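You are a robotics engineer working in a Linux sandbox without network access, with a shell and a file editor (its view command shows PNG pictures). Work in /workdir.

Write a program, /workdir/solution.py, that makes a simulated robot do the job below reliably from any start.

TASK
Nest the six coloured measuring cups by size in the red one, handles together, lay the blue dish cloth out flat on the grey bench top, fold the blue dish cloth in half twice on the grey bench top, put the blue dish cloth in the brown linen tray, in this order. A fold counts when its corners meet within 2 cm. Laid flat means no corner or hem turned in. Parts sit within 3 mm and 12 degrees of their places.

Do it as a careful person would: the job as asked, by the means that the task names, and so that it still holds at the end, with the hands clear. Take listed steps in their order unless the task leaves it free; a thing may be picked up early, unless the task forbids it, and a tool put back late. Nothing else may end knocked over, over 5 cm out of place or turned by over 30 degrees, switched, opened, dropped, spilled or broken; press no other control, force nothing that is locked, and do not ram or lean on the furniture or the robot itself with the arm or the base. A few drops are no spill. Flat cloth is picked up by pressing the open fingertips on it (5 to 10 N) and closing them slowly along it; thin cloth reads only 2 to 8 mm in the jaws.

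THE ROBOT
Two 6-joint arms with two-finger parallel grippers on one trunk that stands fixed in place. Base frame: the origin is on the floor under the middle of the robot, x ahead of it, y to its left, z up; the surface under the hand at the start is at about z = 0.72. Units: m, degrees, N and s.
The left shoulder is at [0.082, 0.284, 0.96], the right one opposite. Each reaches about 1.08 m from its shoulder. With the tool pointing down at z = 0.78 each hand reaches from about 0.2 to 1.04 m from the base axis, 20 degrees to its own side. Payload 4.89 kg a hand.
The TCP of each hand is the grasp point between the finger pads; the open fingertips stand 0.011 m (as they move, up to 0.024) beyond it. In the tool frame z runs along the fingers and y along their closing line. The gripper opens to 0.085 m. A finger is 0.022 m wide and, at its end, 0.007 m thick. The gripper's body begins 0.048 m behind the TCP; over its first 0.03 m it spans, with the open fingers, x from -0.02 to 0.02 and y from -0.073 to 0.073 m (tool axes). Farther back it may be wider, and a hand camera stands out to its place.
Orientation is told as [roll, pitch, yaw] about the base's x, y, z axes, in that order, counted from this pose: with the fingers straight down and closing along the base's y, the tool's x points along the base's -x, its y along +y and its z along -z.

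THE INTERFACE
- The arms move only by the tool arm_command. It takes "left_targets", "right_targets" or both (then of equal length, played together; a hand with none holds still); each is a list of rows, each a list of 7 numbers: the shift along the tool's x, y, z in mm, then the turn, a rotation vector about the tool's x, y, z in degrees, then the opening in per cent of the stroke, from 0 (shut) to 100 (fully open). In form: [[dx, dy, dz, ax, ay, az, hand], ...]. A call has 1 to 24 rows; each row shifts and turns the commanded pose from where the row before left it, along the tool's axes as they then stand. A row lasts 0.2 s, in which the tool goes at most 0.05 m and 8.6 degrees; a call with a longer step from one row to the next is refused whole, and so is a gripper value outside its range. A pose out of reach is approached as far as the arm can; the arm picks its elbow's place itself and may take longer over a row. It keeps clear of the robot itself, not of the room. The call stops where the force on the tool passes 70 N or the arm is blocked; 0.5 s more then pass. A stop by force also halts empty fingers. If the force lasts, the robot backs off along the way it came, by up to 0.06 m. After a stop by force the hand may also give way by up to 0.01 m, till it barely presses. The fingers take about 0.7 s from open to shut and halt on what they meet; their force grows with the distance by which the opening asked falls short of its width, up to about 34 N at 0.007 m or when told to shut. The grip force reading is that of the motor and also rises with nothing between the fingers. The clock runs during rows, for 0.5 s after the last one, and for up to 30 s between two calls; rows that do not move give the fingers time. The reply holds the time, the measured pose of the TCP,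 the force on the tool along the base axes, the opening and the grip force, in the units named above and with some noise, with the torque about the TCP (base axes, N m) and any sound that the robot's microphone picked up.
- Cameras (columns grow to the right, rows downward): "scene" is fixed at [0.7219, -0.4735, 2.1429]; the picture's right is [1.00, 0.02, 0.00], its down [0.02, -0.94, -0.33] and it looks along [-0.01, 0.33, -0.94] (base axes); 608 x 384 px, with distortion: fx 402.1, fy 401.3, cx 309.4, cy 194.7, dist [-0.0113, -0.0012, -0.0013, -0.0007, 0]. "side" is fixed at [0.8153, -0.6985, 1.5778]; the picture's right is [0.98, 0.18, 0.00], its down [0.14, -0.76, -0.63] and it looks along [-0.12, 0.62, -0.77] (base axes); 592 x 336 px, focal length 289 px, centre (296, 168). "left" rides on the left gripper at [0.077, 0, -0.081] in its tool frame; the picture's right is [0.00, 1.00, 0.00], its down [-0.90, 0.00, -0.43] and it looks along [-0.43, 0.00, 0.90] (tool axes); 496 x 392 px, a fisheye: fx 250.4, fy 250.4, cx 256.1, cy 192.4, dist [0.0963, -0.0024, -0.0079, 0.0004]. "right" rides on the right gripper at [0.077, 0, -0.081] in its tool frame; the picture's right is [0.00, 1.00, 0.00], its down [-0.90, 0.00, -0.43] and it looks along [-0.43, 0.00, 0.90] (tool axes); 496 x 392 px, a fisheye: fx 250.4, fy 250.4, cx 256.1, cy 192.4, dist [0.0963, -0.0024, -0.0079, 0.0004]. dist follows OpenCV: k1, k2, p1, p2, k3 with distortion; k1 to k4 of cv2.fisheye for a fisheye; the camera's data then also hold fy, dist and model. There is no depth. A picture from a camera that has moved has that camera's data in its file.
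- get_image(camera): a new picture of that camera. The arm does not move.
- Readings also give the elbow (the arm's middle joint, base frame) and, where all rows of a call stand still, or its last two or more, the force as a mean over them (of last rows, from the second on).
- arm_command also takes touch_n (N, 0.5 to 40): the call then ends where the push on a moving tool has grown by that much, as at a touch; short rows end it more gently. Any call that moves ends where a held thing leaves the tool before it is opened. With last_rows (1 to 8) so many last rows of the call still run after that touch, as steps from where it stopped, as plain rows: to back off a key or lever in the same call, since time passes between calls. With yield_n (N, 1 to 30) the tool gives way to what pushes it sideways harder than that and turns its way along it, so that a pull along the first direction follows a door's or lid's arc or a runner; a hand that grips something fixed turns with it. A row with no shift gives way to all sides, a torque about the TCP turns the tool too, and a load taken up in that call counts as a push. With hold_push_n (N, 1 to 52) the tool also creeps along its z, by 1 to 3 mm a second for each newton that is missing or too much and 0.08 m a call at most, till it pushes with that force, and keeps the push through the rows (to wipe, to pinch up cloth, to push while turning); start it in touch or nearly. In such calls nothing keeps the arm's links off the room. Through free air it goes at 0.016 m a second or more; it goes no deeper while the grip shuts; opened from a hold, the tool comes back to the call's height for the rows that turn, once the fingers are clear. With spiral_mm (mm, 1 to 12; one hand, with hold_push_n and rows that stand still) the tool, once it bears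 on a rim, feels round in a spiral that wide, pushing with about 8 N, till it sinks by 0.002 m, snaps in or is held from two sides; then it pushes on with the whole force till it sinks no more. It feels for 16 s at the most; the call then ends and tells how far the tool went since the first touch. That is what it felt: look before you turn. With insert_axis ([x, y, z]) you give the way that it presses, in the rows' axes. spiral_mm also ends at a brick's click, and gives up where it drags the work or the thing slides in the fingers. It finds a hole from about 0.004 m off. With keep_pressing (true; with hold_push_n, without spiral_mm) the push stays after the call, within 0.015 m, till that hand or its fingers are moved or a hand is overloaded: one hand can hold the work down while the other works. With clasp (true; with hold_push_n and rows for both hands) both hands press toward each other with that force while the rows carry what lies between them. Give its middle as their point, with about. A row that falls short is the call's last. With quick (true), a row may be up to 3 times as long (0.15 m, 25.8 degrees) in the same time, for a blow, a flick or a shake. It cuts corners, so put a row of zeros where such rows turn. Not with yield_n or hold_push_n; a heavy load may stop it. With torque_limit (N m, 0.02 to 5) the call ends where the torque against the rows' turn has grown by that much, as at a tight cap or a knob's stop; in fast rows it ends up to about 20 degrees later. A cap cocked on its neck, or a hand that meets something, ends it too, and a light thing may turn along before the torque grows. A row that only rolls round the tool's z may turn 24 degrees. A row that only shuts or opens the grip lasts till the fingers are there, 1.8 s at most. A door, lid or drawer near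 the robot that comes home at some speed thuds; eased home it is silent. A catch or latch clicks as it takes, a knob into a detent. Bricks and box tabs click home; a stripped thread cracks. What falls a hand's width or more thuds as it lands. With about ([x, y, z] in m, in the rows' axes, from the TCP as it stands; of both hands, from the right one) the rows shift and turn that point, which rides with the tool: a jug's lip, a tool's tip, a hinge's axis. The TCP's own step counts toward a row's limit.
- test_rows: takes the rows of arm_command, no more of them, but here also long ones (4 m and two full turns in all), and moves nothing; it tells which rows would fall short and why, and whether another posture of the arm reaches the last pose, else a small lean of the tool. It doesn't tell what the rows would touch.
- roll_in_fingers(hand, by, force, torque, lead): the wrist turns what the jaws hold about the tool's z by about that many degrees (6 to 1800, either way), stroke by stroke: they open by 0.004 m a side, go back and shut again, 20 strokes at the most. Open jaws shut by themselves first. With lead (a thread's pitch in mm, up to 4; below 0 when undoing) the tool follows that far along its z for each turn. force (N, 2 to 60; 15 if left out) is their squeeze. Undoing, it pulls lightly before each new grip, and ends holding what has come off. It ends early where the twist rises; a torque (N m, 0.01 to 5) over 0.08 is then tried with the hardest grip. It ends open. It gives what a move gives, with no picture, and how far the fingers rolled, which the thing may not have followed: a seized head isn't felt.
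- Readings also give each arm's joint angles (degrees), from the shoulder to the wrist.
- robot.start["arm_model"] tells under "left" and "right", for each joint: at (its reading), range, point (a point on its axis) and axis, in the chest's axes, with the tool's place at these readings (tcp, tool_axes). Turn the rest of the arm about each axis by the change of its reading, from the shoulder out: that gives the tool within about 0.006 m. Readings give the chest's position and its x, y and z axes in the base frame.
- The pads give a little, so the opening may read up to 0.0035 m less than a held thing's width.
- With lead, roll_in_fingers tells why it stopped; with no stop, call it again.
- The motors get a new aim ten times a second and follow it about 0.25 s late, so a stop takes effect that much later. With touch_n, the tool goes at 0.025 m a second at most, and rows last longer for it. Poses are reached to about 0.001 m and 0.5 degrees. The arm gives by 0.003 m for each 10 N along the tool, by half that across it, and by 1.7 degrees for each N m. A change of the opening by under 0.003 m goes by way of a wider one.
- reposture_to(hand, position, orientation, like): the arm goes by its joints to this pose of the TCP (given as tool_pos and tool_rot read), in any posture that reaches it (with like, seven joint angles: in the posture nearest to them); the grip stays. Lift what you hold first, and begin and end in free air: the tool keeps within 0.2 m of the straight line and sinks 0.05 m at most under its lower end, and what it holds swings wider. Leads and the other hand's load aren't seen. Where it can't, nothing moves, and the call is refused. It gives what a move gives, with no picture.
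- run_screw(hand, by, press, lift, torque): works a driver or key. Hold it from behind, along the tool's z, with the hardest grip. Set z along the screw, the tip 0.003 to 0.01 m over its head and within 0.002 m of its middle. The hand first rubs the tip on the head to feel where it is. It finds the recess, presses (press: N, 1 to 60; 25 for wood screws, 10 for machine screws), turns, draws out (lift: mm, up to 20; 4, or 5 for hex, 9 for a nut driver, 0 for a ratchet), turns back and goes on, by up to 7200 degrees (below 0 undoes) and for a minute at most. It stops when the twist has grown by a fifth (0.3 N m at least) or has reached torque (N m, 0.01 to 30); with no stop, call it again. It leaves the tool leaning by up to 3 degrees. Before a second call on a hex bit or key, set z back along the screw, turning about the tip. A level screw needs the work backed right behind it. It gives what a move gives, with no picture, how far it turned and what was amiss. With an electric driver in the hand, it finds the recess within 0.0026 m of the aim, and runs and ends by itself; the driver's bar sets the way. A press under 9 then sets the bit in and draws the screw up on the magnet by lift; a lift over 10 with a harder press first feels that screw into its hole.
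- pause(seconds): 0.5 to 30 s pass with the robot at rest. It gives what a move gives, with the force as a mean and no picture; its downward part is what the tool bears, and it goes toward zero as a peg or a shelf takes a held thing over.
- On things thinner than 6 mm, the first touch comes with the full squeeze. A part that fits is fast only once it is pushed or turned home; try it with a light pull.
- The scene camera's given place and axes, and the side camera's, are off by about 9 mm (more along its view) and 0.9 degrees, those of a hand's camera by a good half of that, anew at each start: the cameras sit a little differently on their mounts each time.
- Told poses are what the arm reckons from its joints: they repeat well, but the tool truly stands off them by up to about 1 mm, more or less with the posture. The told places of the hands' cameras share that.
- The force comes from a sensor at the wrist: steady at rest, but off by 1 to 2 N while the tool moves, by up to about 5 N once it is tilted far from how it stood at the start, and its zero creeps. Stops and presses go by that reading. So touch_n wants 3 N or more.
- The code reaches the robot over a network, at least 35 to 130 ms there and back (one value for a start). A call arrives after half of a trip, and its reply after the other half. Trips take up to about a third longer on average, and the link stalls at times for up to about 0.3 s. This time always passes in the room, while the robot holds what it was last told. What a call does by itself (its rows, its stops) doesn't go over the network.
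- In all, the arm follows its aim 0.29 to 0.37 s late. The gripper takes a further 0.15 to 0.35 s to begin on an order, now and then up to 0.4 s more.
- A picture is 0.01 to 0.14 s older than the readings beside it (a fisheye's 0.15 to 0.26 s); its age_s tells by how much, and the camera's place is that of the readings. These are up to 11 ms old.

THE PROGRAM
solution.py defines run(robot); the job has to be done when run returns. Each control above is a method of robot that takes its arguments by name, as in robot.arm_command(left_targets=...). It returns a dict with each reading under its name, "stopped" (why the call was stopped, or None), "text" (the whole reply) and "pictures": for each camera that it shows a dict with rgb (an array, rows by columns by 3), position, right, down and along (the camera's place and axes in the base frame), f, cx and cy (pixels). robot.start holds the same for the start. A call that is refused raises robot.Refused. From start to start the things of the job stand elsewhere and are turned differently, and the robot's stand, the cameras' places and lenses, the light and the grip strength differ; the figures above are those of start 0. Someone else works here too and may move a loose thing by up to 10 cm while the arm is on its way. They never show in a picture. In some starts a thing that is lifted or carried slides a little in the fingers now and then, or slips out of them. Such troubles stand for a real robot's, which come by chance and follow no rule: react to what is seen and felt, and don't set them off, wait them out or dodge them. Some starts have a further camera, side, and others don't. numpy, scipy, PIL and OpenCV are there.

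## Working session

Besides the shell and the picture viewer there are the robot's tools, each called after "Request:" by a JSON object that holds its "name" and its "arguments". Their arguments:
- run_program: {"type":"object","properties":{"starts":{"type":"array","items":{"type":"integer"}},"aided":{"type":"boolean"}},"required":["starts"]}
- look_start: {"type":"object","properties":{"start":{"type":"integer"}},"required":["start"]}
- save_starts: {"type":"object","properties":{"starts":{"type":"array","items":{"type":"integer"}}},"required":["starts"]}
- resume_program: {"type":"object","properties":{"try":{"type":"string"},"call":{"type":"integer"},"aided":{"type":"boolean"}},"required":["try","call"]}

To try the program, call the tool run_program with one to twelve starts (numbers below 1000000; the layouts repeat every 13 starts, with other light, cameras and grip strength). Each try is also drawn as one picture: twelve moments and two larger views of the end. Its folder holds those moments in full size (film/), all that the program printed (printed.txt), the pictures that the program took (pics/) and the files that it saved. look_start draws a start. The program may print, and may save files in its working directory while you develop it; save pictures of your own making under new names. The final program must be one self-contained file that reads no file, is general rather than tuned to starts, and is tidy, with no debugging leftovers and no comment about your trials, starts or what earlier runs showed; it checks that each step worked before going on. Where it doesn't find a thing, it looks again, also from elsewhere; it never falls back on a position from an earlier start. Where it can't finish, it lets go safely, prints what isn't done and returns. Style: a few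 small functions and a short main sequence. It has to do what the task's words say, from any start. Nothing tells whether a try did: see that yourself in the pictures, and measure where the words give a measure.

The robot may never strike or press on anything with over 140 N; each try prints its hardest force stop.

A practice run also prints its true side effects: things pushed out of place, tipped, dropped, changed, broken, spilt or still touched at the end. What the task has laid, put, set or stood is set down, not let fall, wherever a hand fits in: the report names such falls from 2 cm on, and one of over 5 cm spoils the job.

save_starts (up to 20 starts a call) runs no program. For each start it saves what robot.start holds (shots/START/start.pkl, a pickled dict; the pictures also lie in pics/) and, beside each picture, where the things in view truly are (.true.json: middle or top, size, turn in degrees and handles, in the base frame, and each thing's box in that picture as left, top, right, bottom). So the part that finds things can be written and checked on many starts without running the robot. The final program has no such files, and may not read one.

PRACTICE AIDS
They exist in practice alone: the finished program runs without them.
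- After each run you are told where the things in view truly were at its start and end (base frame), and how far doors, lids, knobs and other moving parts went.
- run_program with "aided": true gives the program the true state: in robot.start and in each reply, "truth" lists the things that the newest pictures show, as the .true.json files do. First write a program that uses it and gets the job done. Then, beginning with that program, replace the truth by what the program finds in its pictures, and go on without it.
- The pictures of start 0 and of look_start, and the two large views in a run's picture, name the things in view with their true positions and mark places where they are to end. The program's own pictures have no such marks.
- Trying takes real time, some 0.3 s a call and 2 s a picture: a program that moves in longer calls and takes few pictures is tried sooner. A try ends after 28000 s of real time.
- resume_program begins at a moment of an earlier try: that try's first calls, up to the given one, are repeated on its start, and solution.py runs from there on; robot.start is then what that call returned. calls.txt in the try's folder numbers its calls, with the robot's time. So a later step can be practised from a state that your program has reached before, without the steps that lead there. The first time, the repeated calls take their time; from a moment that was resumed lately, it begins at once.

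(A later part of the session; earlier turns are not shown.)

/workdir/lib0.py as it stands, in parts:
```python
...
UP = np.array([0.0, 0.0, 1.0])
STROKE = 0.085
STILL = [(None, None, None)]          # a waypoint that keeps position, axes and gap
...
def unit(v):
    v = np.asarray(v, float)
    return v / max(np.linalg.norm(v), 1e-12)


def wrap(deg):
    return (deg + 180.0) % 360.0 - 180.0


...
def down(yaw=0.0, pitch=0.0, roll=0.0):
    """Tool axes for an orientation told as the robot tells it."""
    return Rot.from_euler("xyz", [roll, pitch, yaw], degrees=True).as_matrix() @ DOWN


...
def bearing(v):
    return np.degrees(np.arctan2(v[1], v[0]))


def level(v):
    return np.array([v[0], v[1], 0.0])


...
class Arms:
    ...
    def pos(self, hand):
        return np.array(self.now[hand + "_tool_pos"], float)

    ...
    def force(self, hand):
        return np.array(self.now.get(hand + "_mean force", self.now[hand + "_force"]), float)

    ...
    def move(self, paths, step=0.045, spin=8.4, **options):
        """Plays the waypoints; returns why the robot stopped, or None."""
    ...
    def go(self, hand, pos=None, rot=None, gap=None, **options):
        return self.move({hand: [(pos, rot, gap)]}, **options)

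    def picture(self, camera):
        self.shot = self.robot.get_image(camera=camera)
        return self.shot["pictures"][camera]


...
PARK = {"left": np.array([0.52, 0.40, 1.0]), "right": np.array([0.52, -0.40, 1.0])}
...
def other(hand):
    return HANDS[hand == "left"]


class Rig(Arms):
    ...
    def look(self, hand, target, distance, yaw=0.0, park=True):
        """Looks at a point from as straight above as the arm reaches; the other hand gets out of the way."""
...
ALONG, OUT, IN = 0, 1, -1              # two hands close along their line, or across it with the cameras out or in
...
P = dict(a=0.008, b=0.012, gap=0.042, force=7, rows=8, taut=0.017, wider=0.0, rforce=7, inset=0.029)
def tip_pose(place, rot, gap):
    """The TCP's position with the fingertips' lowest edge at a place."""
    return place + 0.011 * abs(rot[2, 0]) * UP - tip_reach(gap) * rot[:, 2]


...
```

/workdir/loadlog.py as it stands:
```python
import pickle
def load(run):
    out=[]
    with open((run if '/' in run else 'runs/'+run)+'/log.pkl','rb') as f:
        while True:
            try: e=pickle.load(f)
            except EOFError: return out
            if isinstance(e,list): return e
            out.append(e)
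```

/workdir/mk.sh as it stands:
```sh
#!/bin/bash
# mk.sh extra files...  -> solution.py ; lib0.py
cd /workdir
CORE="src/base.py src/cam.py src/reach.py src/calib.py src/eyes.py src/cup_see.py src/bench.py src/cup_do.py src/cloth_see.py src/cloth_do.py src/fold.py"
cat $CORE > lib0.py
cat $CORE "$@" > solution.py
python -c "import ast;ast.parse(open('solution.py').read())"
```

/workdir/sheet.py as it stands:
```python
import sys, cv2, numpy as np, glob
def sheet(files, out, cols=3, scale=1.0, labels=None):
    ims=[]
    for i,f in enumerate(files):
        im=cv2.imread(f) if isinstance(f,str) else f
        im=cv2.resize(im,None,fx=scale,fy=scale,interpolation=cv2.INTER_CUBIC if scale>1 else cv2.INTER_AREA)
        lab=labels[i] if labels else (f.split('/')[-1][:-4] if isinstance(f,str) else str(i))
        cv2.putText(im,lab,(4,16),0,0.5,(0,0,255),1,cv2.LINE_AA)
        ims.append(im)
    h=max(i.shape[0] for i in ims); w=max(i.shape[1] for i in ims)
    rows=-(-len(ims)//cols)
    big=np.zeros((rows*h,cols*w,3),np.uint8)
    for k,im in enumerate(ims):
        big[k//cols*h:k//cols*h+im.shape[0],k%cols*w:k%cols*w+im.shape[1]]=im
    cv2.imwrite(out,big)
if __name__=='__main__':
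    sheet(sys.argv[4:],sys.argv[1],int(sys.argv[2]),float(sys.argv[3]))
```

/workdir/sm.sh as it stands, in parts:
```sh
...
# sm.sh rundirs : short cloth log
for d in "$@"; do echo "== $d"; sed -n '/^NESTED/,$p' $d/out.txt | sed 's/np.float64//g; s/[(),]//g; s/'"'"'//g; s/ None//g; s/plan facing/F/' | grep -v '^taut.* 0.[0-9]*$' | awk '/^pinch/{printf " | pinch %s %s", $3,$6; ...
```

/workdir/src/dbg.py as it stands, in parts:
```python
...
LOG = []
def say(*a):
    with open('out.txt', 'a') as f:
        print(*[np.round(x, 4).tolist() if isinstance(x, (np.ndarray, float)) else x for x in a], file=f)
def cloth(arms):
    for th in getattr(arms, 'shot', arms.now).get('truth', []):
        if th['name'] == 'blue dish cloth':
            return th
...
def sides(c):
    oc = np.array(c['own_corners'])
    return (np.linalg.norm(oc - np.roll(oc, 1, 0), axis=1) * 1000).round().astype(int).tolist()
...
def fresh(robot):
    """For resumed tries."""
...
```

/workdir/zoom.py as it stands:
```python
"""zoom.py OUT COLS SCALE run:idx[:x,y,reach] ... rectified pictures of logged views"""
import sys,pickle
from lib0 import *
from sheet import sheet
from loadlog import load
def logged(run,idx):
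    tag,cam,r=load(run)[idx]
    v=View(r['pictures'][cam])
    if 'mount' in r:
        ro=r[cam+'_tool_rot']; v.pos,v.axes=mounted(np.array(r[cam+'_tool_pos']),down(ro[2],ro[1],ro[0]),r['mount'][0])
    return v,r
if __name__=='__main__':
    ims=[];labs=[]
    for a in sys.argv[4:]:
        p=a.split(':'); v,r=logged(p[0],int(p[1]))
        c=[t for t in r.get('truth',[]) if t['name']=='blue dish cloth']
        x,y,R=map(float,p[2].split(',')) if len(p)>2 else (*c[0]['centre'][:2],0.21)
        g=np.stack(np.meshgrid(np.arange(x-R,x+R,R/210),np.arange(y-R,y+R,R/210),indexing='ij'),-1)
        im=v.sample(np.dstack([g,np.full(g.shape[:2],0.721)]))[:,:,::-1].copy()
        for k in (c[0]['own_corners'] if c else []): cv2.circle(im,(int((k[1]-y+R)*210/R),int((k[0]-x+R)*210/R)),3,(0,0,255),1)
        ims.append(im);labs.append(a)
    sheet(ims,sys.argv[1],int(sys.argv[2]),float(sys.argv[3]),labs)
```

View /workdir/view/a.png

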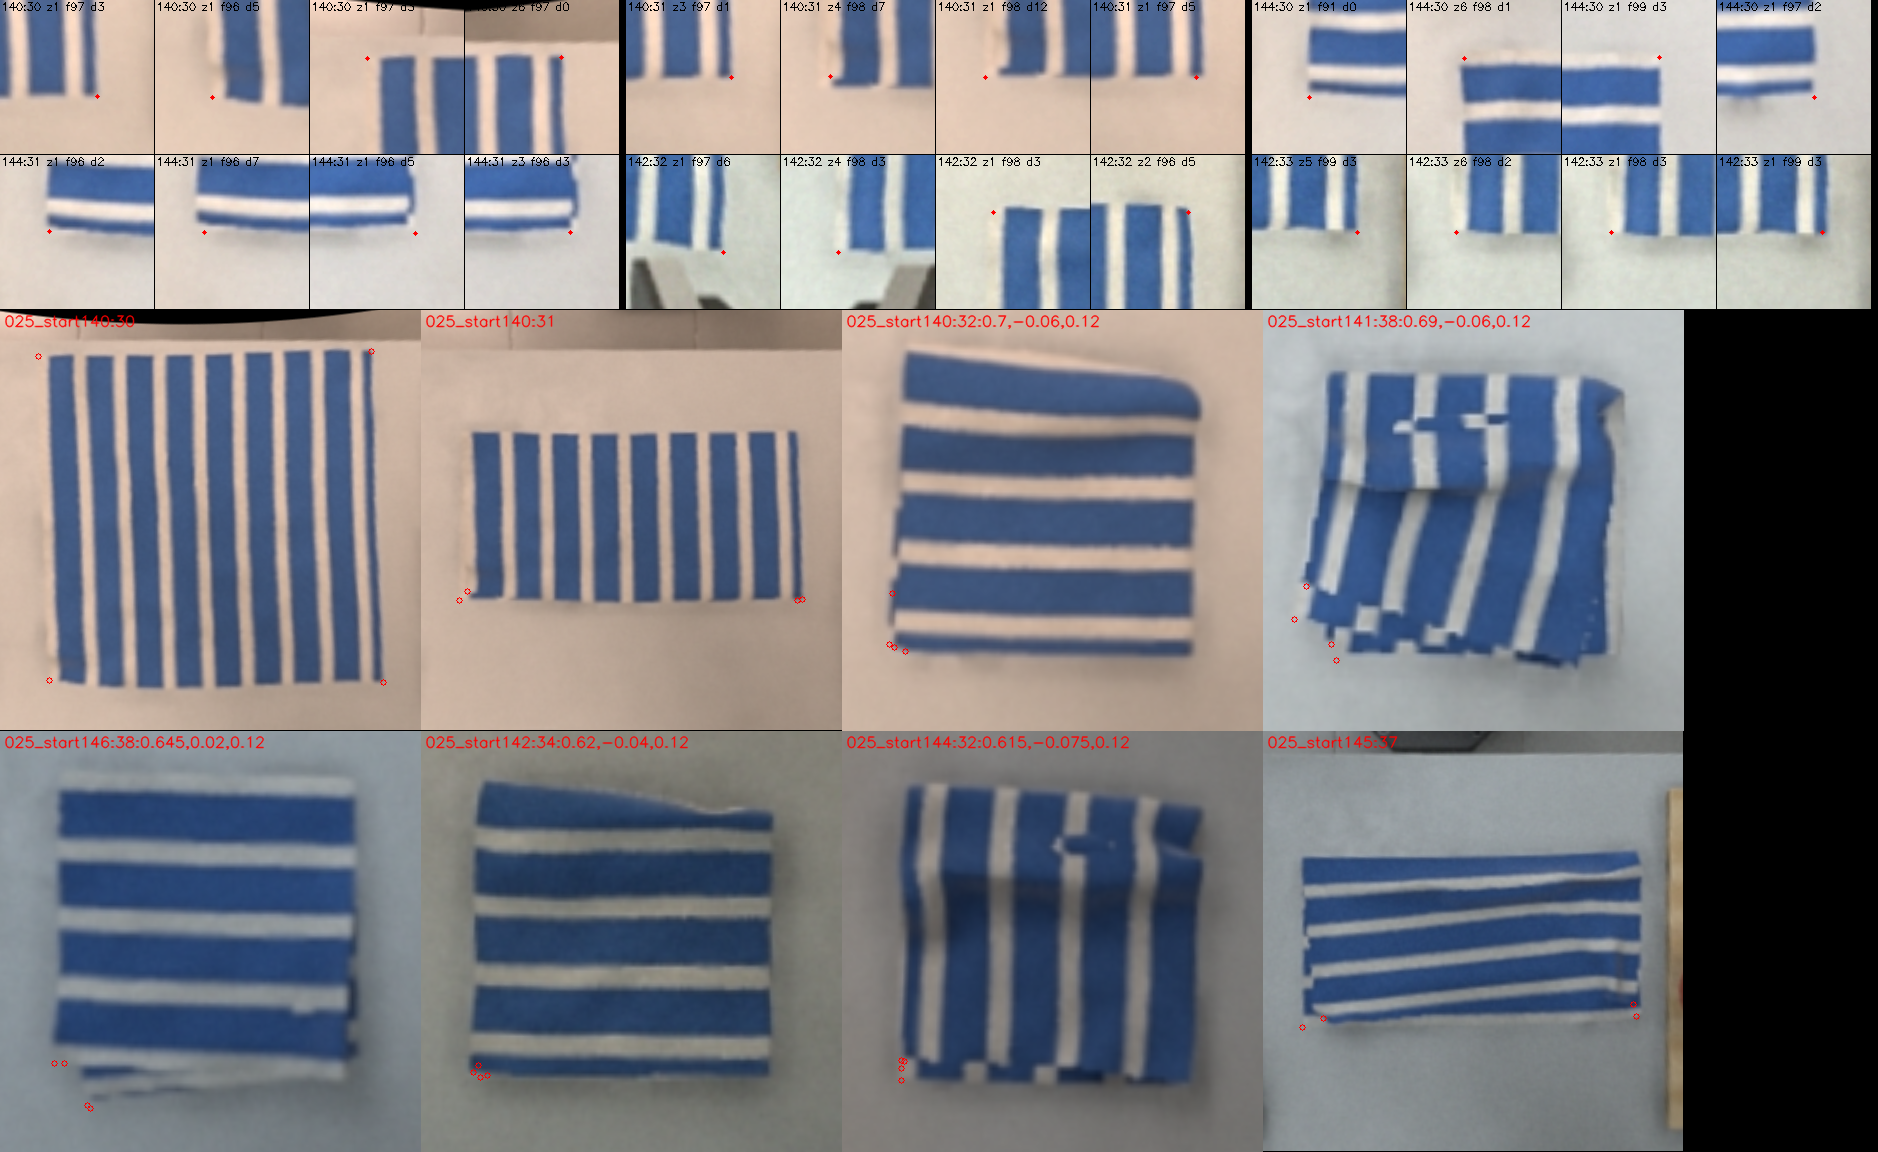

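```bash
cd /workdir
cat > src/expC.py <<'E'
def rub(rig, hand, points, yaw, force, gap=0.0):
    rot = down(yaw)
    start = tip_pose(points[0], rot, gap)
    rig.move({hand: [(start + 0.06 * UP, rot, gap), (start + 0.008 * UP, rot, gap)], other(hand): [(PARK[other(hand)], down(), None)]})
    p = rig.pos(hand)
    rig.move({hand: STILL * 4 + [(p + q - points[0], None, None) for q in points[1:]]}, step=0.005, hold_push_n=force)
    say('rubbed', rig.pos(hand), rig.force(hand), rig.now['stopped'])
    rig.go(hand, rig.pos(hand) + 0.05 * UP, None, STROKE)
def closeup(rig, hand, pos, tag):
    rig.look(hand, pos, 0.2); c = cloth(rig)
    say('close', tag, len(LOG) - 1, c and (sides(c), c['own_corners'], c['lies_open']))
def run(robot):
    rig = fresh(robot)
    rig.look('right', np.array([0.66, 0, 0.72]), 0.5); oc = np.array(cloth(rig)['own_corners']); mid = oc.mean(0)
    bad = np.argmin(np.linalg.norm(oc - mid, axis=1)); k = oc[bad]; k[2] = 0.721
    d = unit(level(mid - k)); hand = 'left' if k[1] > mid[1] else 'right'; yaw = wrap(2 * (bearing(d) + 90)) / 2
    for j in range(4): closeup(rig, 'left' if oc[j][1] > mid[1] else 'right', oc[j], 'c%d' % j)
    rub(rig, hand, [k, k + 0.03 * d, k - 0.005 * d], yaw, 5); closeup(rig, hand, k, 'in-out 5')
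    rub(rig, hand, [k + 0.02 * d, k - 0.035 * d], yaw, 3); closeup(rig, hand, k, 'sweep 3')
    oc = np.array(cloth(rig)['own_corners']); k = oc[bad]; k[2] = 0.721
    rub(rig, hand, [k, k + 0.04 * d, k - 0.005 * d], yaw, 12); closeup(rig, hand, k, 'in-out 12')
E
./mk.sh src/dbg.py src/expC.py && python mock.py 145 flat 2>&1 | tail -5
```

```text
Traceback (most recent call last):
  File "/workdir/mock.py", line 6, in <module>
    S = pickle.load(open(f'/workdir/shots/{n}/start.pkl', 'rb'))
                    ~~~~^^^^^^^^^^^^^^^^^^^^^^^^^^^^^^^^^^^^^^^
FileNotFoundError: [Errno 2] No such file or directory: '/workdir/shots/145/start.pkl'
```

```bash
cd /workdir && ls shots | tr '\n' ' '; cat mock.py; python mock.py 8 flat 2>&1 | tail -5
```

```text
0 1 10 11 12 13 14 15 16 17 18 19 2 3 4 5 6 7 8 9 """Kinematic smoke test: mock.py START [flat] -- runs solution.py on a fake robot with a planar picture of the start."""
import sys, os, pickle, json, glob, runpy
sys.path.insert(0, '/workdir')
from lib0 import *
n = int(sys.argv[1]); mode = sys.argv[2] if len(sys.argv) > 2 else 'heap'
S = pickle.load(open(f'/workdir/shots/{n}/start.pkl', 'rb'))
T = {}
for f in glob.glob(f'/workdir/shots/{n}/pics/*.true.json'):
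    for t in json.load(open(f))['things']: T[t['name']] = t
class Refused(Exception): pass
class Mock:
    Refused = Refused
    def __init__(s):
        s.start = dict(S, mock=True); s.start['truth'] = list(T.values()); s.now = {k: v for k, v in S.items() if k != 'pictures'}; s.calls = 0
        s.pose = {h: [np.array(S[h + '_tool_pos']), down(*np.array(S[h + '_tool_rot'])[::-1])] for h in HANDS}
    def reply(s, **k):
        s.calls += 1
        if s.calls > 1500: raise SystemExit('too many calls')
        for h in HANDS:
            s.now[h + '_tool_pos'] = s.pose[h][0].tolist(); s.now[h + '_tool_rot'] = Rot.from_matrix(s.pose[h][1] @ DOWN).as_euler('xyz', degrees=True).tolist()
        return {**s.now, 'stopped': None, 'text': '', 'pictures': {}, 'truth': s.start['truth'], **k}
    def arm_command(s, left_targets=None, right_targets=None, quick=False, **k):
        assert set(k) <= {'touch_n', 'hold_push_n', 'last_rows', 'yield_n', 'spiral_mm', 'keep_pressing', 'about', 'insert_axis'}, k
        R = {h: r for h, r in zip(HANDS, (left_targets, right_targets)) if r is not None}
        assert len({len(r) for r in R.values()}) == 1 and 1 <= len(next(iter(R.values()))) <= 24
        json.dumps(R); json.dumps(k)
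        for i in range(len(next(iter(R.values())))):
            for h, rows in R.items():
                r = np.array(rows[i]); f = 3 if quick else 1
                assert np.linalg.norm(r[:3]) <= 50 * f and np.linalg.norm(r[3:6]) <= 8.6 * f and 0 <= r[6] <= 100, r
                p, m = s.pose[h]; s.pose[h] = [p + m @ r[:3] / 1000, m @ Rot.from_rotvec(r[3:6], degrees=True).as_matrix()]
                s.now[h + '_finger_gap'] = max(r[6] / 100 * 0.0852, 0.002)
                j = list(s.now[h + '_joint angles']); j[-1] -= OUTWARD[h] * r[5]; s.now[h + '_joint angles'] = j
                if abs(j[-1]) > 178 and False or abs(wrist_roll(h, *s.pose[h])) > 175: print('roll', s.calls, h)
                if stretch(h, *s.pose[h]) > 0.815: print('reach', s.calls, h, s.pose[h][0].round(3), round(stretch(h, *s.pose[h]), 3))
            if room_between(s.pose) < 0: print('crowd', s.calls, round(room_between(s.pose), 3), [s.pose[h][0].round(2) for h in HANDS])
            s.now['time_s'] += 0.2
        s.now['time_s'] += 0.6
        return s.reply()
    def pause(s, seconds): return s.reply()
    def get_image(s, camera):
        p = dict(S['pictures'][camera])
        if camera in HANDS:
            mount = find_mount(p)[0] if camera not in MOUNT else MOUNT[camera]; MOUNT[camera] = mount
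            v = View(p); v.pos, v.axes = mounted(*s.pose[camera], mount)
            h, w = v.rgb.shape[:2]; pts = v.on_plane(np.stack(np.meshgrid(np.arange(w), np.arange(h)), -1), 0.73)
            im = View(S['pictures']['side' if 'side' in S['pictures'] else 'scene']).sample(pts)
            if mode == 'flat':
                c = np.array(T['blue dish cloth']['centre']); u = (pts - c) @ heading(3) + SIDE / 2; t = (pts - c) @ heading(93) + SIDE / 2
                inside = (u > 0) & (u < SIDE) & (t > 0) & (t < SIDE); b = stripes(t)[..., None]
                im[inside] = (b * [48, 79, 130] + (1 - b) * 150)[inside]
            p['rgb'] = im
        return {'pictures': {camera: p}, 'truth': s.start['truth']}
MOUNT = {}
os.makedirs('/tmp/mock', exist_ok=True); os.chdir('/tmp/mock'); os.system('rm -f /tmp/mock/*')
m = Mock(); runpy.run_path('/workdir/solution.py')['run'](m); print('calls', m.calls, 'time', round(m.now['time_s']))
calls 19 time 48
```

Request:
{"name": "resume_program", "arguments": {"try": "025_start145", "call": 229, "aided": true}}

```text
start 145: the program ran to its end; ended at 581 s after 29 calls; force stops 0; side effects: none; picture: runs/026_start145/film.png
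truly, at the start (base frame, m): orange nesting cup middle [0.727, 0.442, 0.76], turned -90.0 degrees; yellow nesting cup middle [0.491, 0.374, 0.76], turned -71.0 degrees; green nesting cup middle [0.808, 0.251, 0.748], turned 16.0 degrees; blue nesting cup middle [0.623, 0.436, 0.76], turned -90.0 degrees; purple nesting cup middle [0.522, 0.221, 0.748], turned -130.0 degrees; blue dish cloth middle [0.646, -0.014, 0.74], its own corners [[0.592, -0.044, 0.721], [0.643, -0.118, 0.721], [0.68, -0.081, 0.721], [0.668, 0.14, 0.721]], 23% lying open; grey bench top top [0.789, 0.06, 0.72], turned -90.0 degrees; linen tray top [0.749, -0.273, 0.725], turned -67.0 degrees; red nesting cup middle [0.675, 0.345, 0.76], turned 90.0 degrees; drying board middle [0.644, 0.395, 0.726], turned -90.0 degrees; brown linen tray middle [0.749, -0.273, 0.735], turned -67.0 degrees
truly, at the end (base frame, m): orange nesting cup middle [0.676, 0.347, 0.764], turned 90.0 degrees; yellow nesting cup middle [0.676, 0.35, 0.768], turned 90.0 degrees; green nesting cup middle [0.677, 0.351, 0.772], turned 90.0 degrees; blue nesting cup middle [0.677, 0.353, 0.776], turned 90.0 degrees; purple nesting cup middle [0.677, 0.356, 0.78], turned 90.0 degrees; blue dish cloth middle [0.719, 0.036, 0.721], its own corners [[0.887, 0.204, 0.721], [0.555, 0.2, 0.721], [0.55, -0.132, 0.721], [0.871, -0.117, 0.721]], 100% lying open; grey bench top top [0.789, 0.06, 0.72], turned -90.0 degrees; linen tray top [0.749, -0.273, 0.725], turned -67.0 degrees; brown linen tray middle [0.749, -0.273, 0.735], turned -67.0 degrees; red nesting cup middle [0.675, 0.345, 0.76], turned 90.0 degrees; drying board middle [0.644, 0.395, 0.726], turned -90.0 degrees
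```

Request:
{"name": "resume_program", "arguments": {"try": "025_start147", "call": 162, "aided": true}}

```text
start 147: the program ran to its end; ended at 378 s after 29 calls; force stops 0; side effects: none; picture: runs/027_start147/film.png
truly, at the start (base frame, m): orange nesting cup middle [0.889, 0.425, 0.76], turned 139.0 degrees; yellow nesting cup middle [0.608, 0.478, 0.747], turned 95.0 degrees; green nesting cup middle [0.946, 0.225, 0.748], turned -94.0 degrees; blue nesting cup middle [0.722, 0.42, 0.76], turned 100.0 degrees; purple nesting cup middle [0.671, 0.255, 0.76], turned 90.0 degrees; blue dish cloth middle [0.816, -0.108, 0.741], its own corners [[0.771, -0.133, 0.721], [0.848, -0.199, 0.721], [0.855, -0.168, 0.724], [0.787, 0.044, 0.721]], 23% lying open; grey bench top top [0.889, -0.04, 0.72], turned -90.0 degrees; linen tray top [0.884, -0.346, 0.725], turned -101.0 degrees; drying board middle [0.744, 0.295, 0.726], turned -90.0 degrees; red nesting cup middle [0.775, 0.245, 0.76], turned 90.0 degrees
truly, at the end (base frame, m): orange nesting cup middle [0.774, 0.248, 0.764], turned 90.0 degrees; yellow nesting cup middle [0.774, 0.25, 0.768], turned 90.0 degrees; green nesting cup middle [0.774, 0.252, 0.772], turned 89.0 degrees; blue nesting cup middle [0.774, 0.255, 0.776], turned 89.0 degrees; purple nesting cup middle [0.774, 0.258, 0.78], turned 89.0 degrees; blue dish cloth middle [0.765, -0.052, 0.721], its own corners [[0.924, 0.121, 0.723], [0.923, -0.199, 0.73], [0.603, -0.223, 0.721], [0.59, 0.105, 0.721]], 100% lying open; grey bench top top [0.889, -0.04, 0.72], turned -90.0 degrees; linen tray top [0.884, -0.348, 0.725], turned -101.0 degrees; brown linen tray middle [0.884, -0.348, 0.735], turned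 -101.0 degrees; drying board middle [0.744, 0.295, 0.726], turned -90.0 degrees; door lever middle [0.439, 0.772, 1.021], turned to -0.0 degrees (shut 0.0, open 40.0); red nesting cup middle [0.775, 0.245, 0.76], turned 90.0 degrees
truly, parts that move: door lever turns from 0 (shut) to 40 (open) degrees: -0 at the start, -0 to -0 on the way, -0 at the end
```

```bash
cd /workdir; ls -d runs/02[67]*; for d in runs/02[67]*; do echo $d; cat $d/out.txt; done
```

```text
runs/026_start145
runs/027_start147
runs/026_start145
close c0 3 ([322, 333, 333, 319], [[0.855, 0.236, 0.721], [0.522, 0.235, 0.721], [0.516, -0.098, 0.721], [0.835, -0.085, 0.721]], 1.0)
close c1 4 ([322, 333, 333, 319], [[0.855, 0.236, 0.721], [0.522, 0.235, 0.721], [0.516, -0.098, 0.721], [0.835, -0.085, 0.721]], 1.0)
close c2 5 ([322, 333, 333, 319], [[0.855, 0.236, 0.721], [0.522, 0.235, 0.721], [0.516, -0.098, 0.721], [0.835, -0.085, 0.721]], 1.0)
close c3 6 ([322, 333, 333, 319], [[0.855, 0.236, 0.721], [0.522, 0.235, 0.721], [0.516, -0.098, 0.721], [0.835, -0.085, 0.721]], 1.0)
rubbed [0.8389, -0.0877, 0.7462] [0.2, 1.3, 5.6] None
close in-out 5 7 ([321, 333, 332, 320], [[0.856, 0.234, 0.721], [0.523, 0.233, 0.721], [0.517, -0.099, 0.721], [0.837, -0.086, 0.721]], 1.0)
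rubbed [0.86, -0.1099, 0.7458] [-0.3, 1.4, 4.7] None
close sweep 3 8 ([320, 333, 332, 321], [[0.887, 0.203, 0.721], [0.554, 0.202, 0.721], [0.547, -0.13, 0.721], [0.868, -0.116, 0.721]], 1.0)
rubbed [0.8722, -0.1182, 0.7456] [-2.0, 2.8, 13.3] None
close in-out 12 9 ([321, 332, 332, 321], [[0.887, 0.204, 0.721], [0.555, 0.2, 0.721], [0.55, -0.132, 0.721], [0.871, -0.117, 0.721]], 1.0)
runs/027_start147
close c0 3 ([332, 312, 319, 331], [[0.888, 0.149, 0.723], [0.884, -0.163, 0.73], [0.567, -0.193, 0.721], [0.556, 0.138, 0.721]], 0.99)
close c1 4 ([332, 312, 319, 331], [[0.888, 0.149, 0.723], [0.884, -0.163, 0.73], [0.567, -0.193, 0.721], [0.556, 0.138, 0.721]], 0.99)
close c2 5 ([332, 312, 319, 331], [[0.888, 0.149, 0.723], [0.884, -0.163, 0.73], [0.567, -0.193, 0.721], [0.556, 0.138, 0.721]], 0.99)
close c3 6 ([332, 312, 319, 331], [[0.888, 0.149, 0.723], [0.884, -0.163, 0.73], [0.567, -0.193, 0.721], [0.556, 0.138, 0.721]], 0.99)
rubbed [0.889, -0.1677, 0.746] [-1.5, 0.8, 6.0] None
close in-out 5 7 ([332, 315, 320, 331], [[0.888, 0.149, 0.723], [0.886, -0.166, 0.73], [0.567, -0.193, 0.721], [0.556, 0.138, 0.721]], 1.0)
rubbed [0.9103, -0.1859, 0.7457] [-0.3, 0.8, 3.6] None
close sweep 3 8 ([335, 320, 321, 328], [[0.923, 0.122, 0.723], [0.92, -0.198, 0.73], [0.6, -0.22, 0.721], [0.588, 0.108, 0.721]], 1.0)
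rubbed [0.9247, -0.2002, 0.7457] [-2.0, 1.8, 10.9] None
close in-out 12 9 ([334, 320, 321, 328], [[0.924, 0.121, 0.723], [0.923, -0.199, 0.73], [0.603, -0.223, 0.721], [0.59, 0.105, 0.721]], 1.0)
```

```bash
cd /workdir && python zoom.py view/a.png 4 1.0 026_start145:6:0.82,-0.07,0.05 026_start145:9:0.855,-0.10,0.05 026_start145:3:0.84,0.22,0.05 026_start145:5:0.53,-0.085,0.05 027_start147:4:0.87,-0.15,0.05 027_start147:8:0.905,-0.185,0.05 027_start147:3:0.875,0.135,0.05 027_start147:5:0.58,-0.18,0.05
```

```text
(no output)
```

View /workdir/view/a.png

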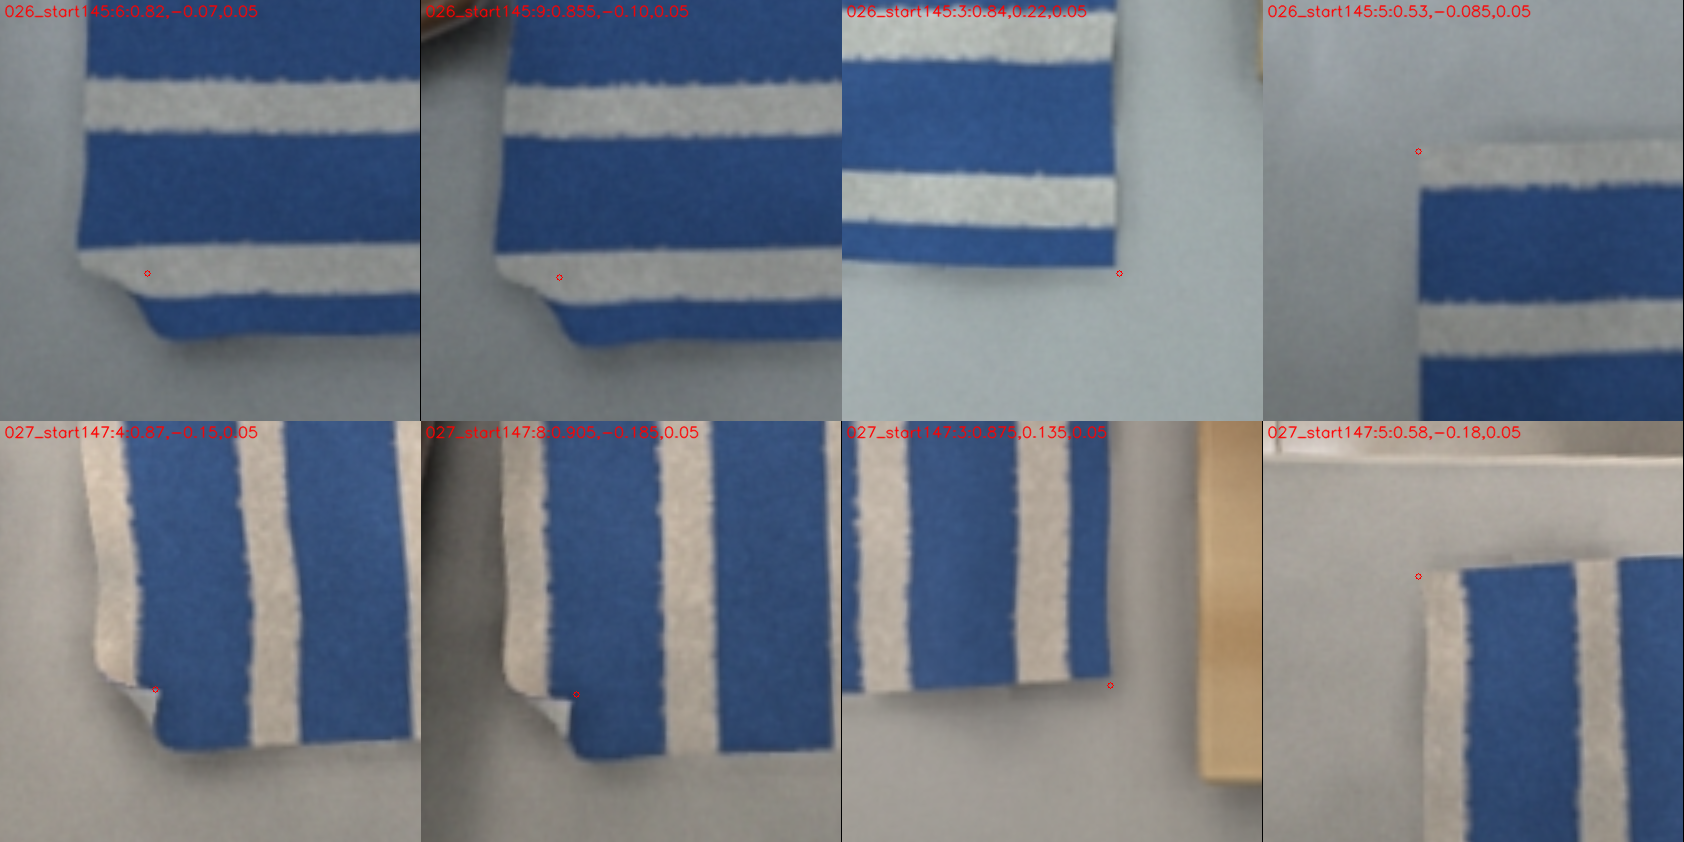

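```bash
cd /workdir
cat > tuck.py <<'E'
import sys,glob,json,numpy as np
for d in sorted(sum([glob.glob('runs/%s*'%p) for p in sys.argv[1:]],[])):
    try: R=json.load(open(d+'/recs.json'))
    except Exception: continue
    def state(s):
        own=np.array(s['own'])[:,:2]; out=[]
        for j,k in enumerate(own):
            f=[(np.linalg.norm(np.array(p)-k),np.array(p),q) for p,q in s['fits'] if q>0.84]
            if not f: out.append('-'); continue
            dist,p,q=min(f,key=lambda x:x[0])
            a=own[j-1]-k; b=own[(j+1)%4]-k; a/=np.linalg.norm(a); b/=np.linalg.norm(b)
            u,v=(k-p)@a,(k-p)@b
            out.append('-' if dist>0.03 else 'T' if min(u,v)>0.006 and dist>0.013 else 'o' if dist<0.009 else '?')
        return out
    rows=[[] for _ in range(4)]
    for r in R:
        s=state(r['before']); own=np.array(r['before']['own'])[:,:2]
        for j in range(4):
            near=min(np.linalg.norm(np.array(g[0])[:2]-own[j]) for g in r['grips'].values())
            rows[j].append(s[j]+('' if near>0.06 else '[%s]'%('c' if r['facing']==0 else 'h' if r['hem'] is not None else 't')))
    if R and 'after' in R[-1]:
        for j,x in enumerate(state(R[-1]['after'])): rows[j].append(x)
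    for j in range(4):
        if any(x[0]=='T' for x in rows[j]): print(d[5:],j,' '.join(rows[j]))
E
python tuck.py 024 025
```

```text
Traceback (most recent call last):
  File "/workdir/tuck.py", line 20, in <module>
    rows[j].append(s[j]+('' if near>0.06 else '[%s]'%('c' if r['facing']==0 else 'h' if r['hem'] is not None else 't')))
                                                                                        ~^^^^^^^
KeyError: 'hem'
```

```bash
cd /workdir && sed -i "s/r\['hem'\] is not None/r.get('hem',1) is not None/" tuck.py && python tuck.py 024 025; ls -d runs/024* | wc -l
```

```text
024_start117 3 -[h] - - o T T[c] ? T[c] ? T[c] ? T[c] -
024_start118 0 - o[h] T -[h] - - - -[c] ? ?[c] - o -
024_start118 1 -[h] - T o[h] ?[h] - T[c] ? ?[c] ? - ? -
024_start119 3 -[h] - -[h] - o[c] - T[c] ? ?[c] ? o T ?
024_start120 0 - o[h] T[h] o[h] ? - - o o o ? ?[h] -
024_start120 3 -[h] - o o[h] ? o[h] T o - o ? o[h] -
024_start121 1 -[h] -[h] -[h] T[h] - T[h] - o[c] o o o ? o
024_start122 0 - o[h] - o[h] - o[h] ? o[h] o o[h] T o[h] ?
024_start122 1 T[h] - T[h] - - -[h] - -[h] - -[h] - -[h] -
024_start126 1 -[h] - -[h] - T[h] - T[c] - T T T T[h] T
024_start126 3 -[h] - o[h] -[h] - ?[c] o o o[c] o -[c] - T
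024_start127 3 -[h] -[h] -[h] - T[h] - o[h] - o T T[c] T T
024_start129 1 -[h] - -[h] - T - -[h] -[h] - -[h] - ?[h] -
024_start131 0 - o[h] ? -[h] - o - -[h] T -[h] - ? T
025_start141 0 - o[h] T T o[c] o[c] o o
025_start143 0 - o[h] T - - o[h] ? ? o o[c] o o[c] o o
025_start145 1 -[t] -[t] -[c] - o[c] o o[c] o o[c] o o[c] T o
025_start145 3 - -[t] - o[h] - T[c] - o[c] o o[c] T T[c] T
025_start146 0 - o o[h] T[h] - -[c] - o o[c] o o
025_start146 3 -[t] -[t] - - - o[c] o[h] T[c] o o[c] o
025_start147 1 -[t] -[h] - ?[c] T T[c] T
10
```

```bash
cd /workdir && for s in 117 126 127; do grep '^SEE' runs/024_start$s/out.txt | sed 's/np.float64//g; s/[(),]//g' | awk '{printf "%s%s F%s a%s | ", $2,$3,$(NF-6),$NF}'; echo; done
```

```text
0#2 F1 a1 | 1#3 F1 a1 | 2#4 F0 a0 | 3#5 F0 a1 | 4#6 F0 a0 | 5#7 F0 a1 | 6#8 F0 a0 | 7#9 F0 a1 | 8#10 F0 a0 | 9#11 F0 a1 | 10#12 F0 a0 | 11#13 F0 a1 | 12#14 F0 a0 | 
0#3 F1 a1 | 1#4 F1 a1 | 2#5 F1 a1 | 3#7 F1 a1 | 4#8 F1 a1 | 5#9 F0 a0 | 6#10 F0 a1 | 7#11 F0 a0 | 8#12 F0 a0 | 9#13 F0 a1 | 10#14 F0 a0 | 11#15 F1 a1 | 12#16 F0 a0 | 
0#2 F1 a1 | 1#4 F1 a1 | 2#6 F1 a1 | 3#8 F1 a1 | 4#9 F1 a1 | 5#10 F1 a1 | 6#11 F1 a1 | 7#12 F0 a0 | 8#13 F0 a1 | 9#14 F0 a0 | 10#15 F0 a1 | 11#16 F0 a0 | 12#17 F0 a1 | 
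```

```bash
cd /workdir && python corners.py view/a.png 024_start117:5,6,7,8,9,10 024_start126:9,10,11,12,13,16 024_start127:12,13,14,15,16,17
```

```text
(no output)
```

View /workdir/view/a.png

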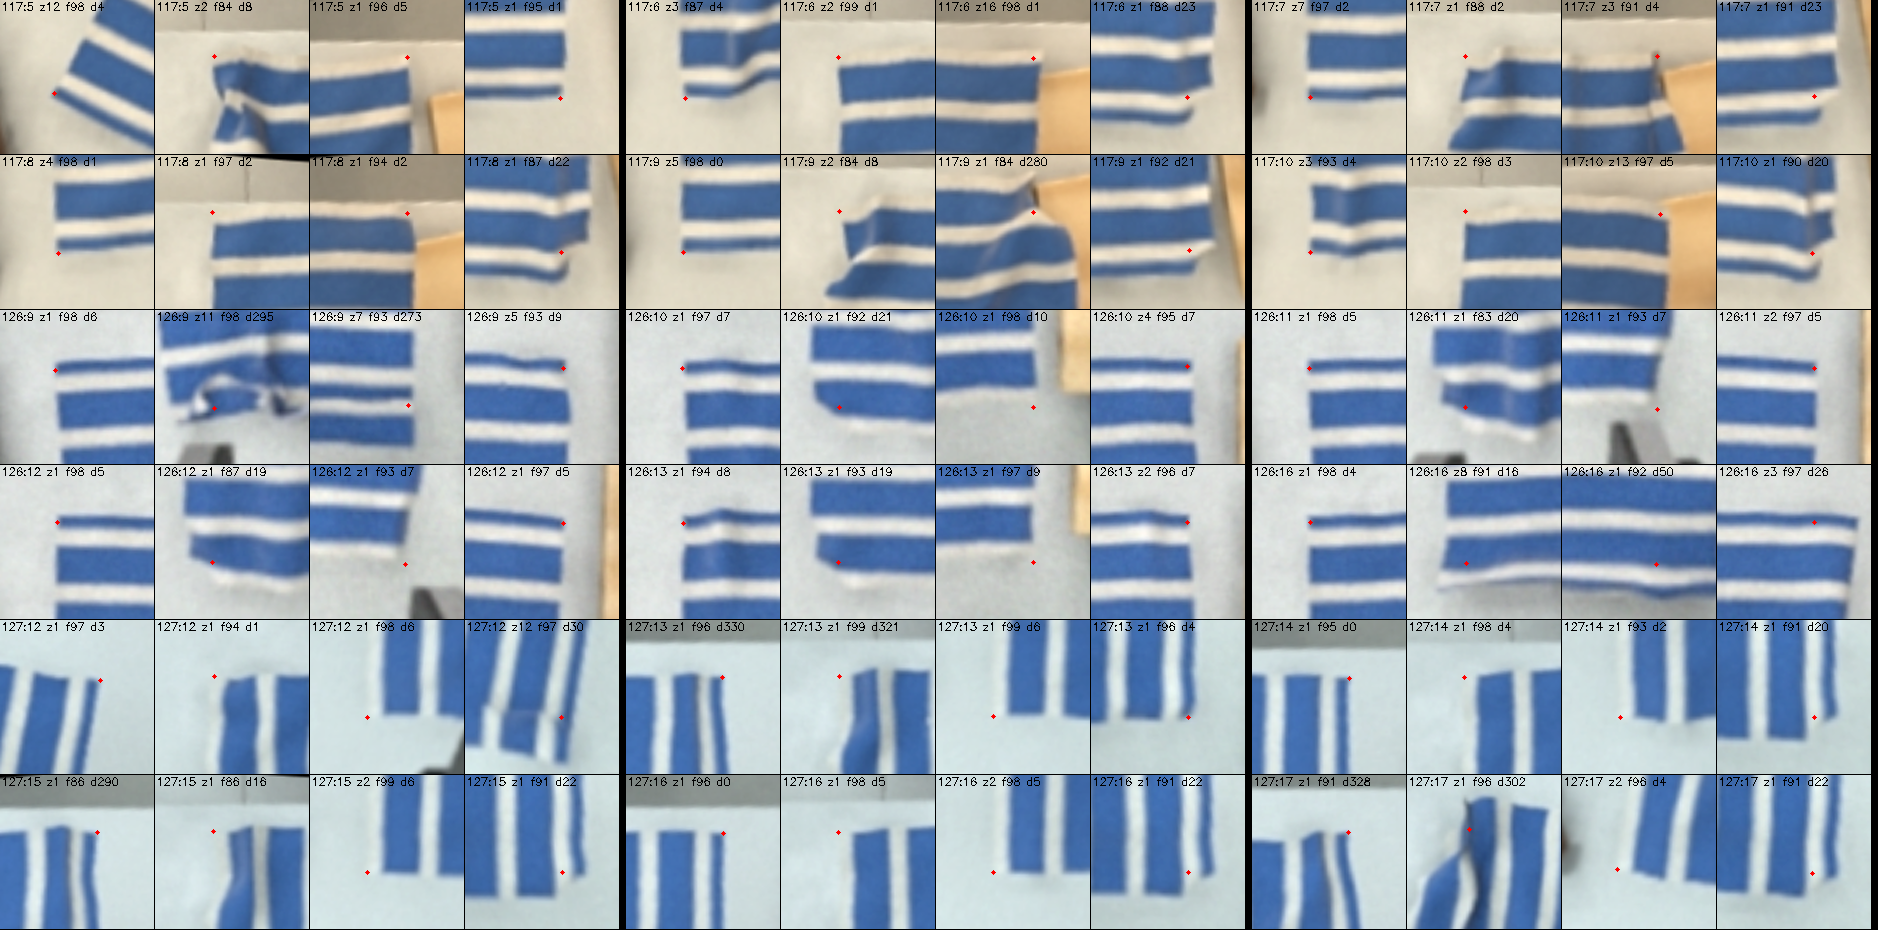

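```bash
cd /workdir && cat > tuck2.py <<'E'
import sys,glob,json,numpy as np
def state(s):
    own=np.array(s['own'])[:,:2]; out=[]
    for j,k in enumerate(own):
        f=[(np.linalg.norm(np.array(p)-k),np.array(p),q) for p,q in s['fits'] if q>0.8]
        if not f: out.append('-'); continue
        dist,p,q=min(f,key=lambda x:x[0])
        a=own[j-1]-k; b=own[(j+1)%4]-k; a/=np.linalg.norm(a); b/=np.linalg.norm(b)
        u,v=(k-p)@a,(k-p)@b
        out.append('-' if dist>0.03 else 'T' if min(u,v)>0.004 and dist>0.014 else 'o' if dist<0.01 else '?')
    return out
rows=[]
for d in sorted(sum([glob.glob('runs/%s*'%p) for p in sys.argv[1:]],[])):
    try: R=json.load(open(d+'/recs.json'))
    except Exception: continue
    for i,r in enumerate(R):
        if r['facing'] or not r.get('done') or 'after' not in r: continue
        b4,af=state(r['before']),state(r['after']); own=np.array(r['before']['own'])[:,:2]; P=r['P']
        for n,(h,g) in enumerate(r['grips'].items()):
            pos,inw=np.array(g[0])[:2],np.array(g[1])[:2]; j=np.argmin(np.linalg.norm(own-(pos-inw*P['gap']),axis=1))
            o=pos-inw*P['gap']-own[j]; body=np.array([-inw[1],inw[0]]); body*=np.sign(body@(own.mean(0)-own[j]))
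            if b4[j]=='o': rows.append((round(1000*o@inw),round(1000*o@body),af[j],r['away'],P['gap'],r['w'][n],d[5:],i))
A=np.array([r[0] for r in rows]);B=np.array([r[1] for r in rows]);S=np.array([r[2] for r in rows]);W=np.array([r[3] for r in rows])
for name,v,edges in (('a',A,[-9,3,7,11,15,40]),('b',B,[-9,6,10,14,18,40]),('away',W*1,[0,1,2])):
    for lo,hi in zip(edges,edges[1:]):
        m=(v>=lo)&(v<hi); print(name,lo,hi,{s:int((S[m]==s).sum()) for s in 'o?-T'})
for r in rows:
    if r[2]=='T': print(r)
E
python tuck2.py 024 025
```

```text
a -9 3 {'o': 7, '?': 0, '-': 2, 'T': 1}
a 3 7 {'o': 23, '?': 3, '-': 4, 'T': 2}
a 7 11 {'o': 32, '?': 5, '-': 7, 'T': 3}
a 11 15 {'o': 28, '?': 2, '-': 1, 'T': 0}
a 15 40 {'o': 3, '?': 0, '-': 2, 'T': 0}
b -9 6 {'o': 7, '?': 0, '-': 7, 'T': 0}
b 6 10 {'o': 25, '?': 2, '-': 1, 'T': 2}
b 10 14 {'o': 25, '?': 5, '-': 5, 'T': 1}
b 14 18 {'o': 21, '?': 1, '-': 2, 'T': 2}
b 18 40 {'o': 15, '?': 2, '-': 1, 'T': 1}
away 0 1 {'o': 62, '?': 5, '-': 11, 'T': 2}
away 1 2 {'o': 31, '?': 5, '-': 5, 'T': 4}
(4, 9, 'T', True, 0.058, 0.0029, '024_start117', 3)
(2, 7, 'T', False, 0.058, 0.0023, '024_start119', 10)
(4, 10, 'T', True, 0.066, 0.004, '024_start120', 9)
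(7, 15, 'T', True, 0.058, 0.0071, '024_start127', 8)
(10, 16, 'T', True, 0.042, 0.0024, '025_start145', 9)
(9, 18, 'T', False, 0.042, 0.0024, '025_start145', 10)
```

```bash
cd /workdir
cat > src/expD.py <<'E'
def truth(rig):
    rig.picture('right'); return np.array(cloth(rig)['own_corners'])
def run(robot):
    rig = fresh(robot)
    rig.look('right', np.array([0.62, -0.04, 0.72]), 0.5); oc = truth(rig); say(oc)
    ends = np.argsort(oc[:, 1])[:2]; ends = ends[np.argsort(-oc[ends, 2])]
    rot = down(0)
    for force, step, gap in [(3, 0.005, 0), (7, 0.005, 0), (15, 0.005, 0), (30, 0.005, 0), (7, 0.0015, 0), (7, 0.02, 0), (7, 0.005, 0.03)]:
        oc = truth(rig); k = oc[ends].mean(0) + [-0.023, 0.03, 0]; k[2] = 0.722
        start = tip_pose(k, rot, gap)
        rig.move({'right': [(start + 0.03 * UP, rot, gap), (start + 0.004 * UP, rot, gap)]})
        rig.move({'right': STILL * 6}, hold_push_n=force)
        for d in (0.02, -0.02):
            a = truth(rig)
            rig.move({'right': STILL + [(rig.pos('right') + [0, d, 0], None, None)]}, step=step, hold_push_n=force)
            b = truth(rig); say(force, step, gap, d, ((b - a)[ends] * 1000).round().tolist(), rig.force('right'))
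        rig.go('right', rig.pos('right') + 0.03 * UP)
E
./mk.sh src/dbg.py src/expD.py && python mock.py 8 flat 2>&1 | tail -5
```

```text
calls 38 time 57
```

Request:
{"name": "resume_program", "arguments": {"try": "011_start8", "call": 60, "aided": true}}

```text
start 8: the program ran to its end; ended at 228 s after 77 calls; force stops 0; side effects: none; picture: runs/028_start8/film.png
truly, at the start (base frame, m): orange nesting cup middle [0.727, 0.342, 0.76], turned -90.0 degrees; yellow nesting cup middle [0.509, 0.376, 0.76], turned -108.0 degrees; green nesting cup middle [0.874, 0.315, 0.748], turned -17.0 degrees; blue nesting cup middle [0.623, 0.336, 0.76], turned -90.0 degrees; purple nesting cup middle [0.552, 0.186, 0.76], turned 148.0 degrees; blue dish cloth middle [0.712, -0.09, 0.744], its own corners [[0.659, -0.12, 0.721], [0.708, -0.211, 0.721], [0.734, -0.145, 0.721], [0.715, 0.06, 0.721]], 23% lying open; grey bench top top [0.789, -0.04, 0.72], turned -90.0 degrees; linen tray top [0.728, -0.39, 0.725], turned -75.0 degrees; drying board middle [0.644, 0.295, 0.726], turned -90.0 degrees; red nesting cup middle [0.675, 0.245, 0.76], turned 90.0 degrees; brown linen tray middle [0.728, -0.39, 0.735], turned -75.0 degrees
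truly, at the end (base frame, m): orange nesting cup middle [0.727, 0.342, 0.76], turned -90.0 degrees; yellow nesting cup middle [0.509, 0.376, 0.76], turned -108.0 degrees; green nesting cup middle [0.874, 0.315, 0.748], turned -17.0 degrees; blue nesting cup middle [0.623, 0.336, 0.76], turned -90.0 degrees; purple nesting cup middle [0.552, 0.186, 0.76], turned 148.0 degrees; blue dish cloth middle [0.632, -0.06, 0.723], its own corners [[0.718, -0.223, 0.723], [0.714, -0.222, 0.721], [0.707, 0.107, 0.721], [0.707, 0.102, 0.725]], 51% lying open; grey bench top top [0.789, -0.04, 0.72], turned -90.0 degrees; linen tray top [0.728, -0.39, 0.725], turned -75.0 degrees; brown linen tray middle [0.728, -0.39, 0.735], turned -75.0 degrees; drying board middle [0.644, 0.295, 0.726], turned -90.0 degrees; red nesting cup middle [0.675, 0.245, 0.76], turned 90.0 degrees; door lever middle [0.339, 0.772, 1.021], turned to -0.0 degrees (shut 0.0, open 40.0)
truly, parts that move: door lever turns from 0 (shut) to 40 (open) degrees: -0 at the start, -0 to -0 on the way, -0 at the end
```

```bash
cd /workdir; cat runs/028*/out.txt
```

```text
[[0.711, -0.231, 0.722], [0.706, -0.231, 0.721], [0.708, 0.106, 0.721], [0.708, 0.1, 0.726]]
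3 0.005 0 0.02 [[0.0, 21.0, 3.0], [0.0, 19.0, 0.0]] [0.3, -1.1, 2.8]
3 0.005 0 -0.02 [[0.0, -20.0, -2.0], [1.0, -18.0, 0.0]] [-0.6, 1.4, 2.8]
7 0.005 0 0.02 [[0.0, 20.0, 3.0], [-1.0, 19.0, 0.0]] [0.2, -1.7, 5.7]
7 0.005 0 -0.02 [[1.0, -19.0, -2.0], [1.0, -18.0, 0.0]] [0.2, 2.5, 7.8]
15 0.005 0 0.02 [[1.0, 20.0, 3.0], [0.0, 19.0, 0.0]] [-0.7, -3.3, 14.5]
15 0.005 0 -0.02 [[0.0, -18.0, -2.0], [0.0, -17.0, 0.0]] [0.1, 3.6, 14.0]
30 0.005 0 0.02 [[2.0, 19.0, 3.0], [2.0, 18.0, 0.0]] [0.3, -6.3, 29.2]
30 0.005 0 -0.02 [[0.0, -15.0, -3.0], [0.0, -15.0, 0.0]] [0.4, 6.8, 30.4]
!!SHORT right 199.6 [0.6905, -0.1955, 0.7763] [0.6876, -0.1985, 0.7608] None 0.0 [-0.3, 0.1, -0.5]
7 0.0015 0 0.02 [[1.0, 20.0, 2.0], [1.0, 19.0, 0.0]] [-0.2, -1.8, 7.2]
7 0.0015 0 -0.02 [[0.0, -18.0, -2.0], [0.0, -17.0, 0.0]] [-0.7, 2.5, 8.4]
7 0.02 0 0.02 [[1.0, 20.0, 2.0], [1.0, 19.0, 0.0]] [-0.3, -1.6, 7.4]
7 0.02 0 -0.02 [[0.0, -19.0, -1.0], [0.0, -18.0, 0.0]] [-0.3, 2.1, 7.0]
7 0.005 0.03 0.02 [[1.0, 20.0, 0.0], [1.0, 20.0, 0.0]] [-1.1, -2.2, 6.7]
7 0.005 0.03 -0.02 [[0.0, -19.0, 0.0], [0.0, -18.0, 0.0]] [-0.6, 1.8, 7.1]
```

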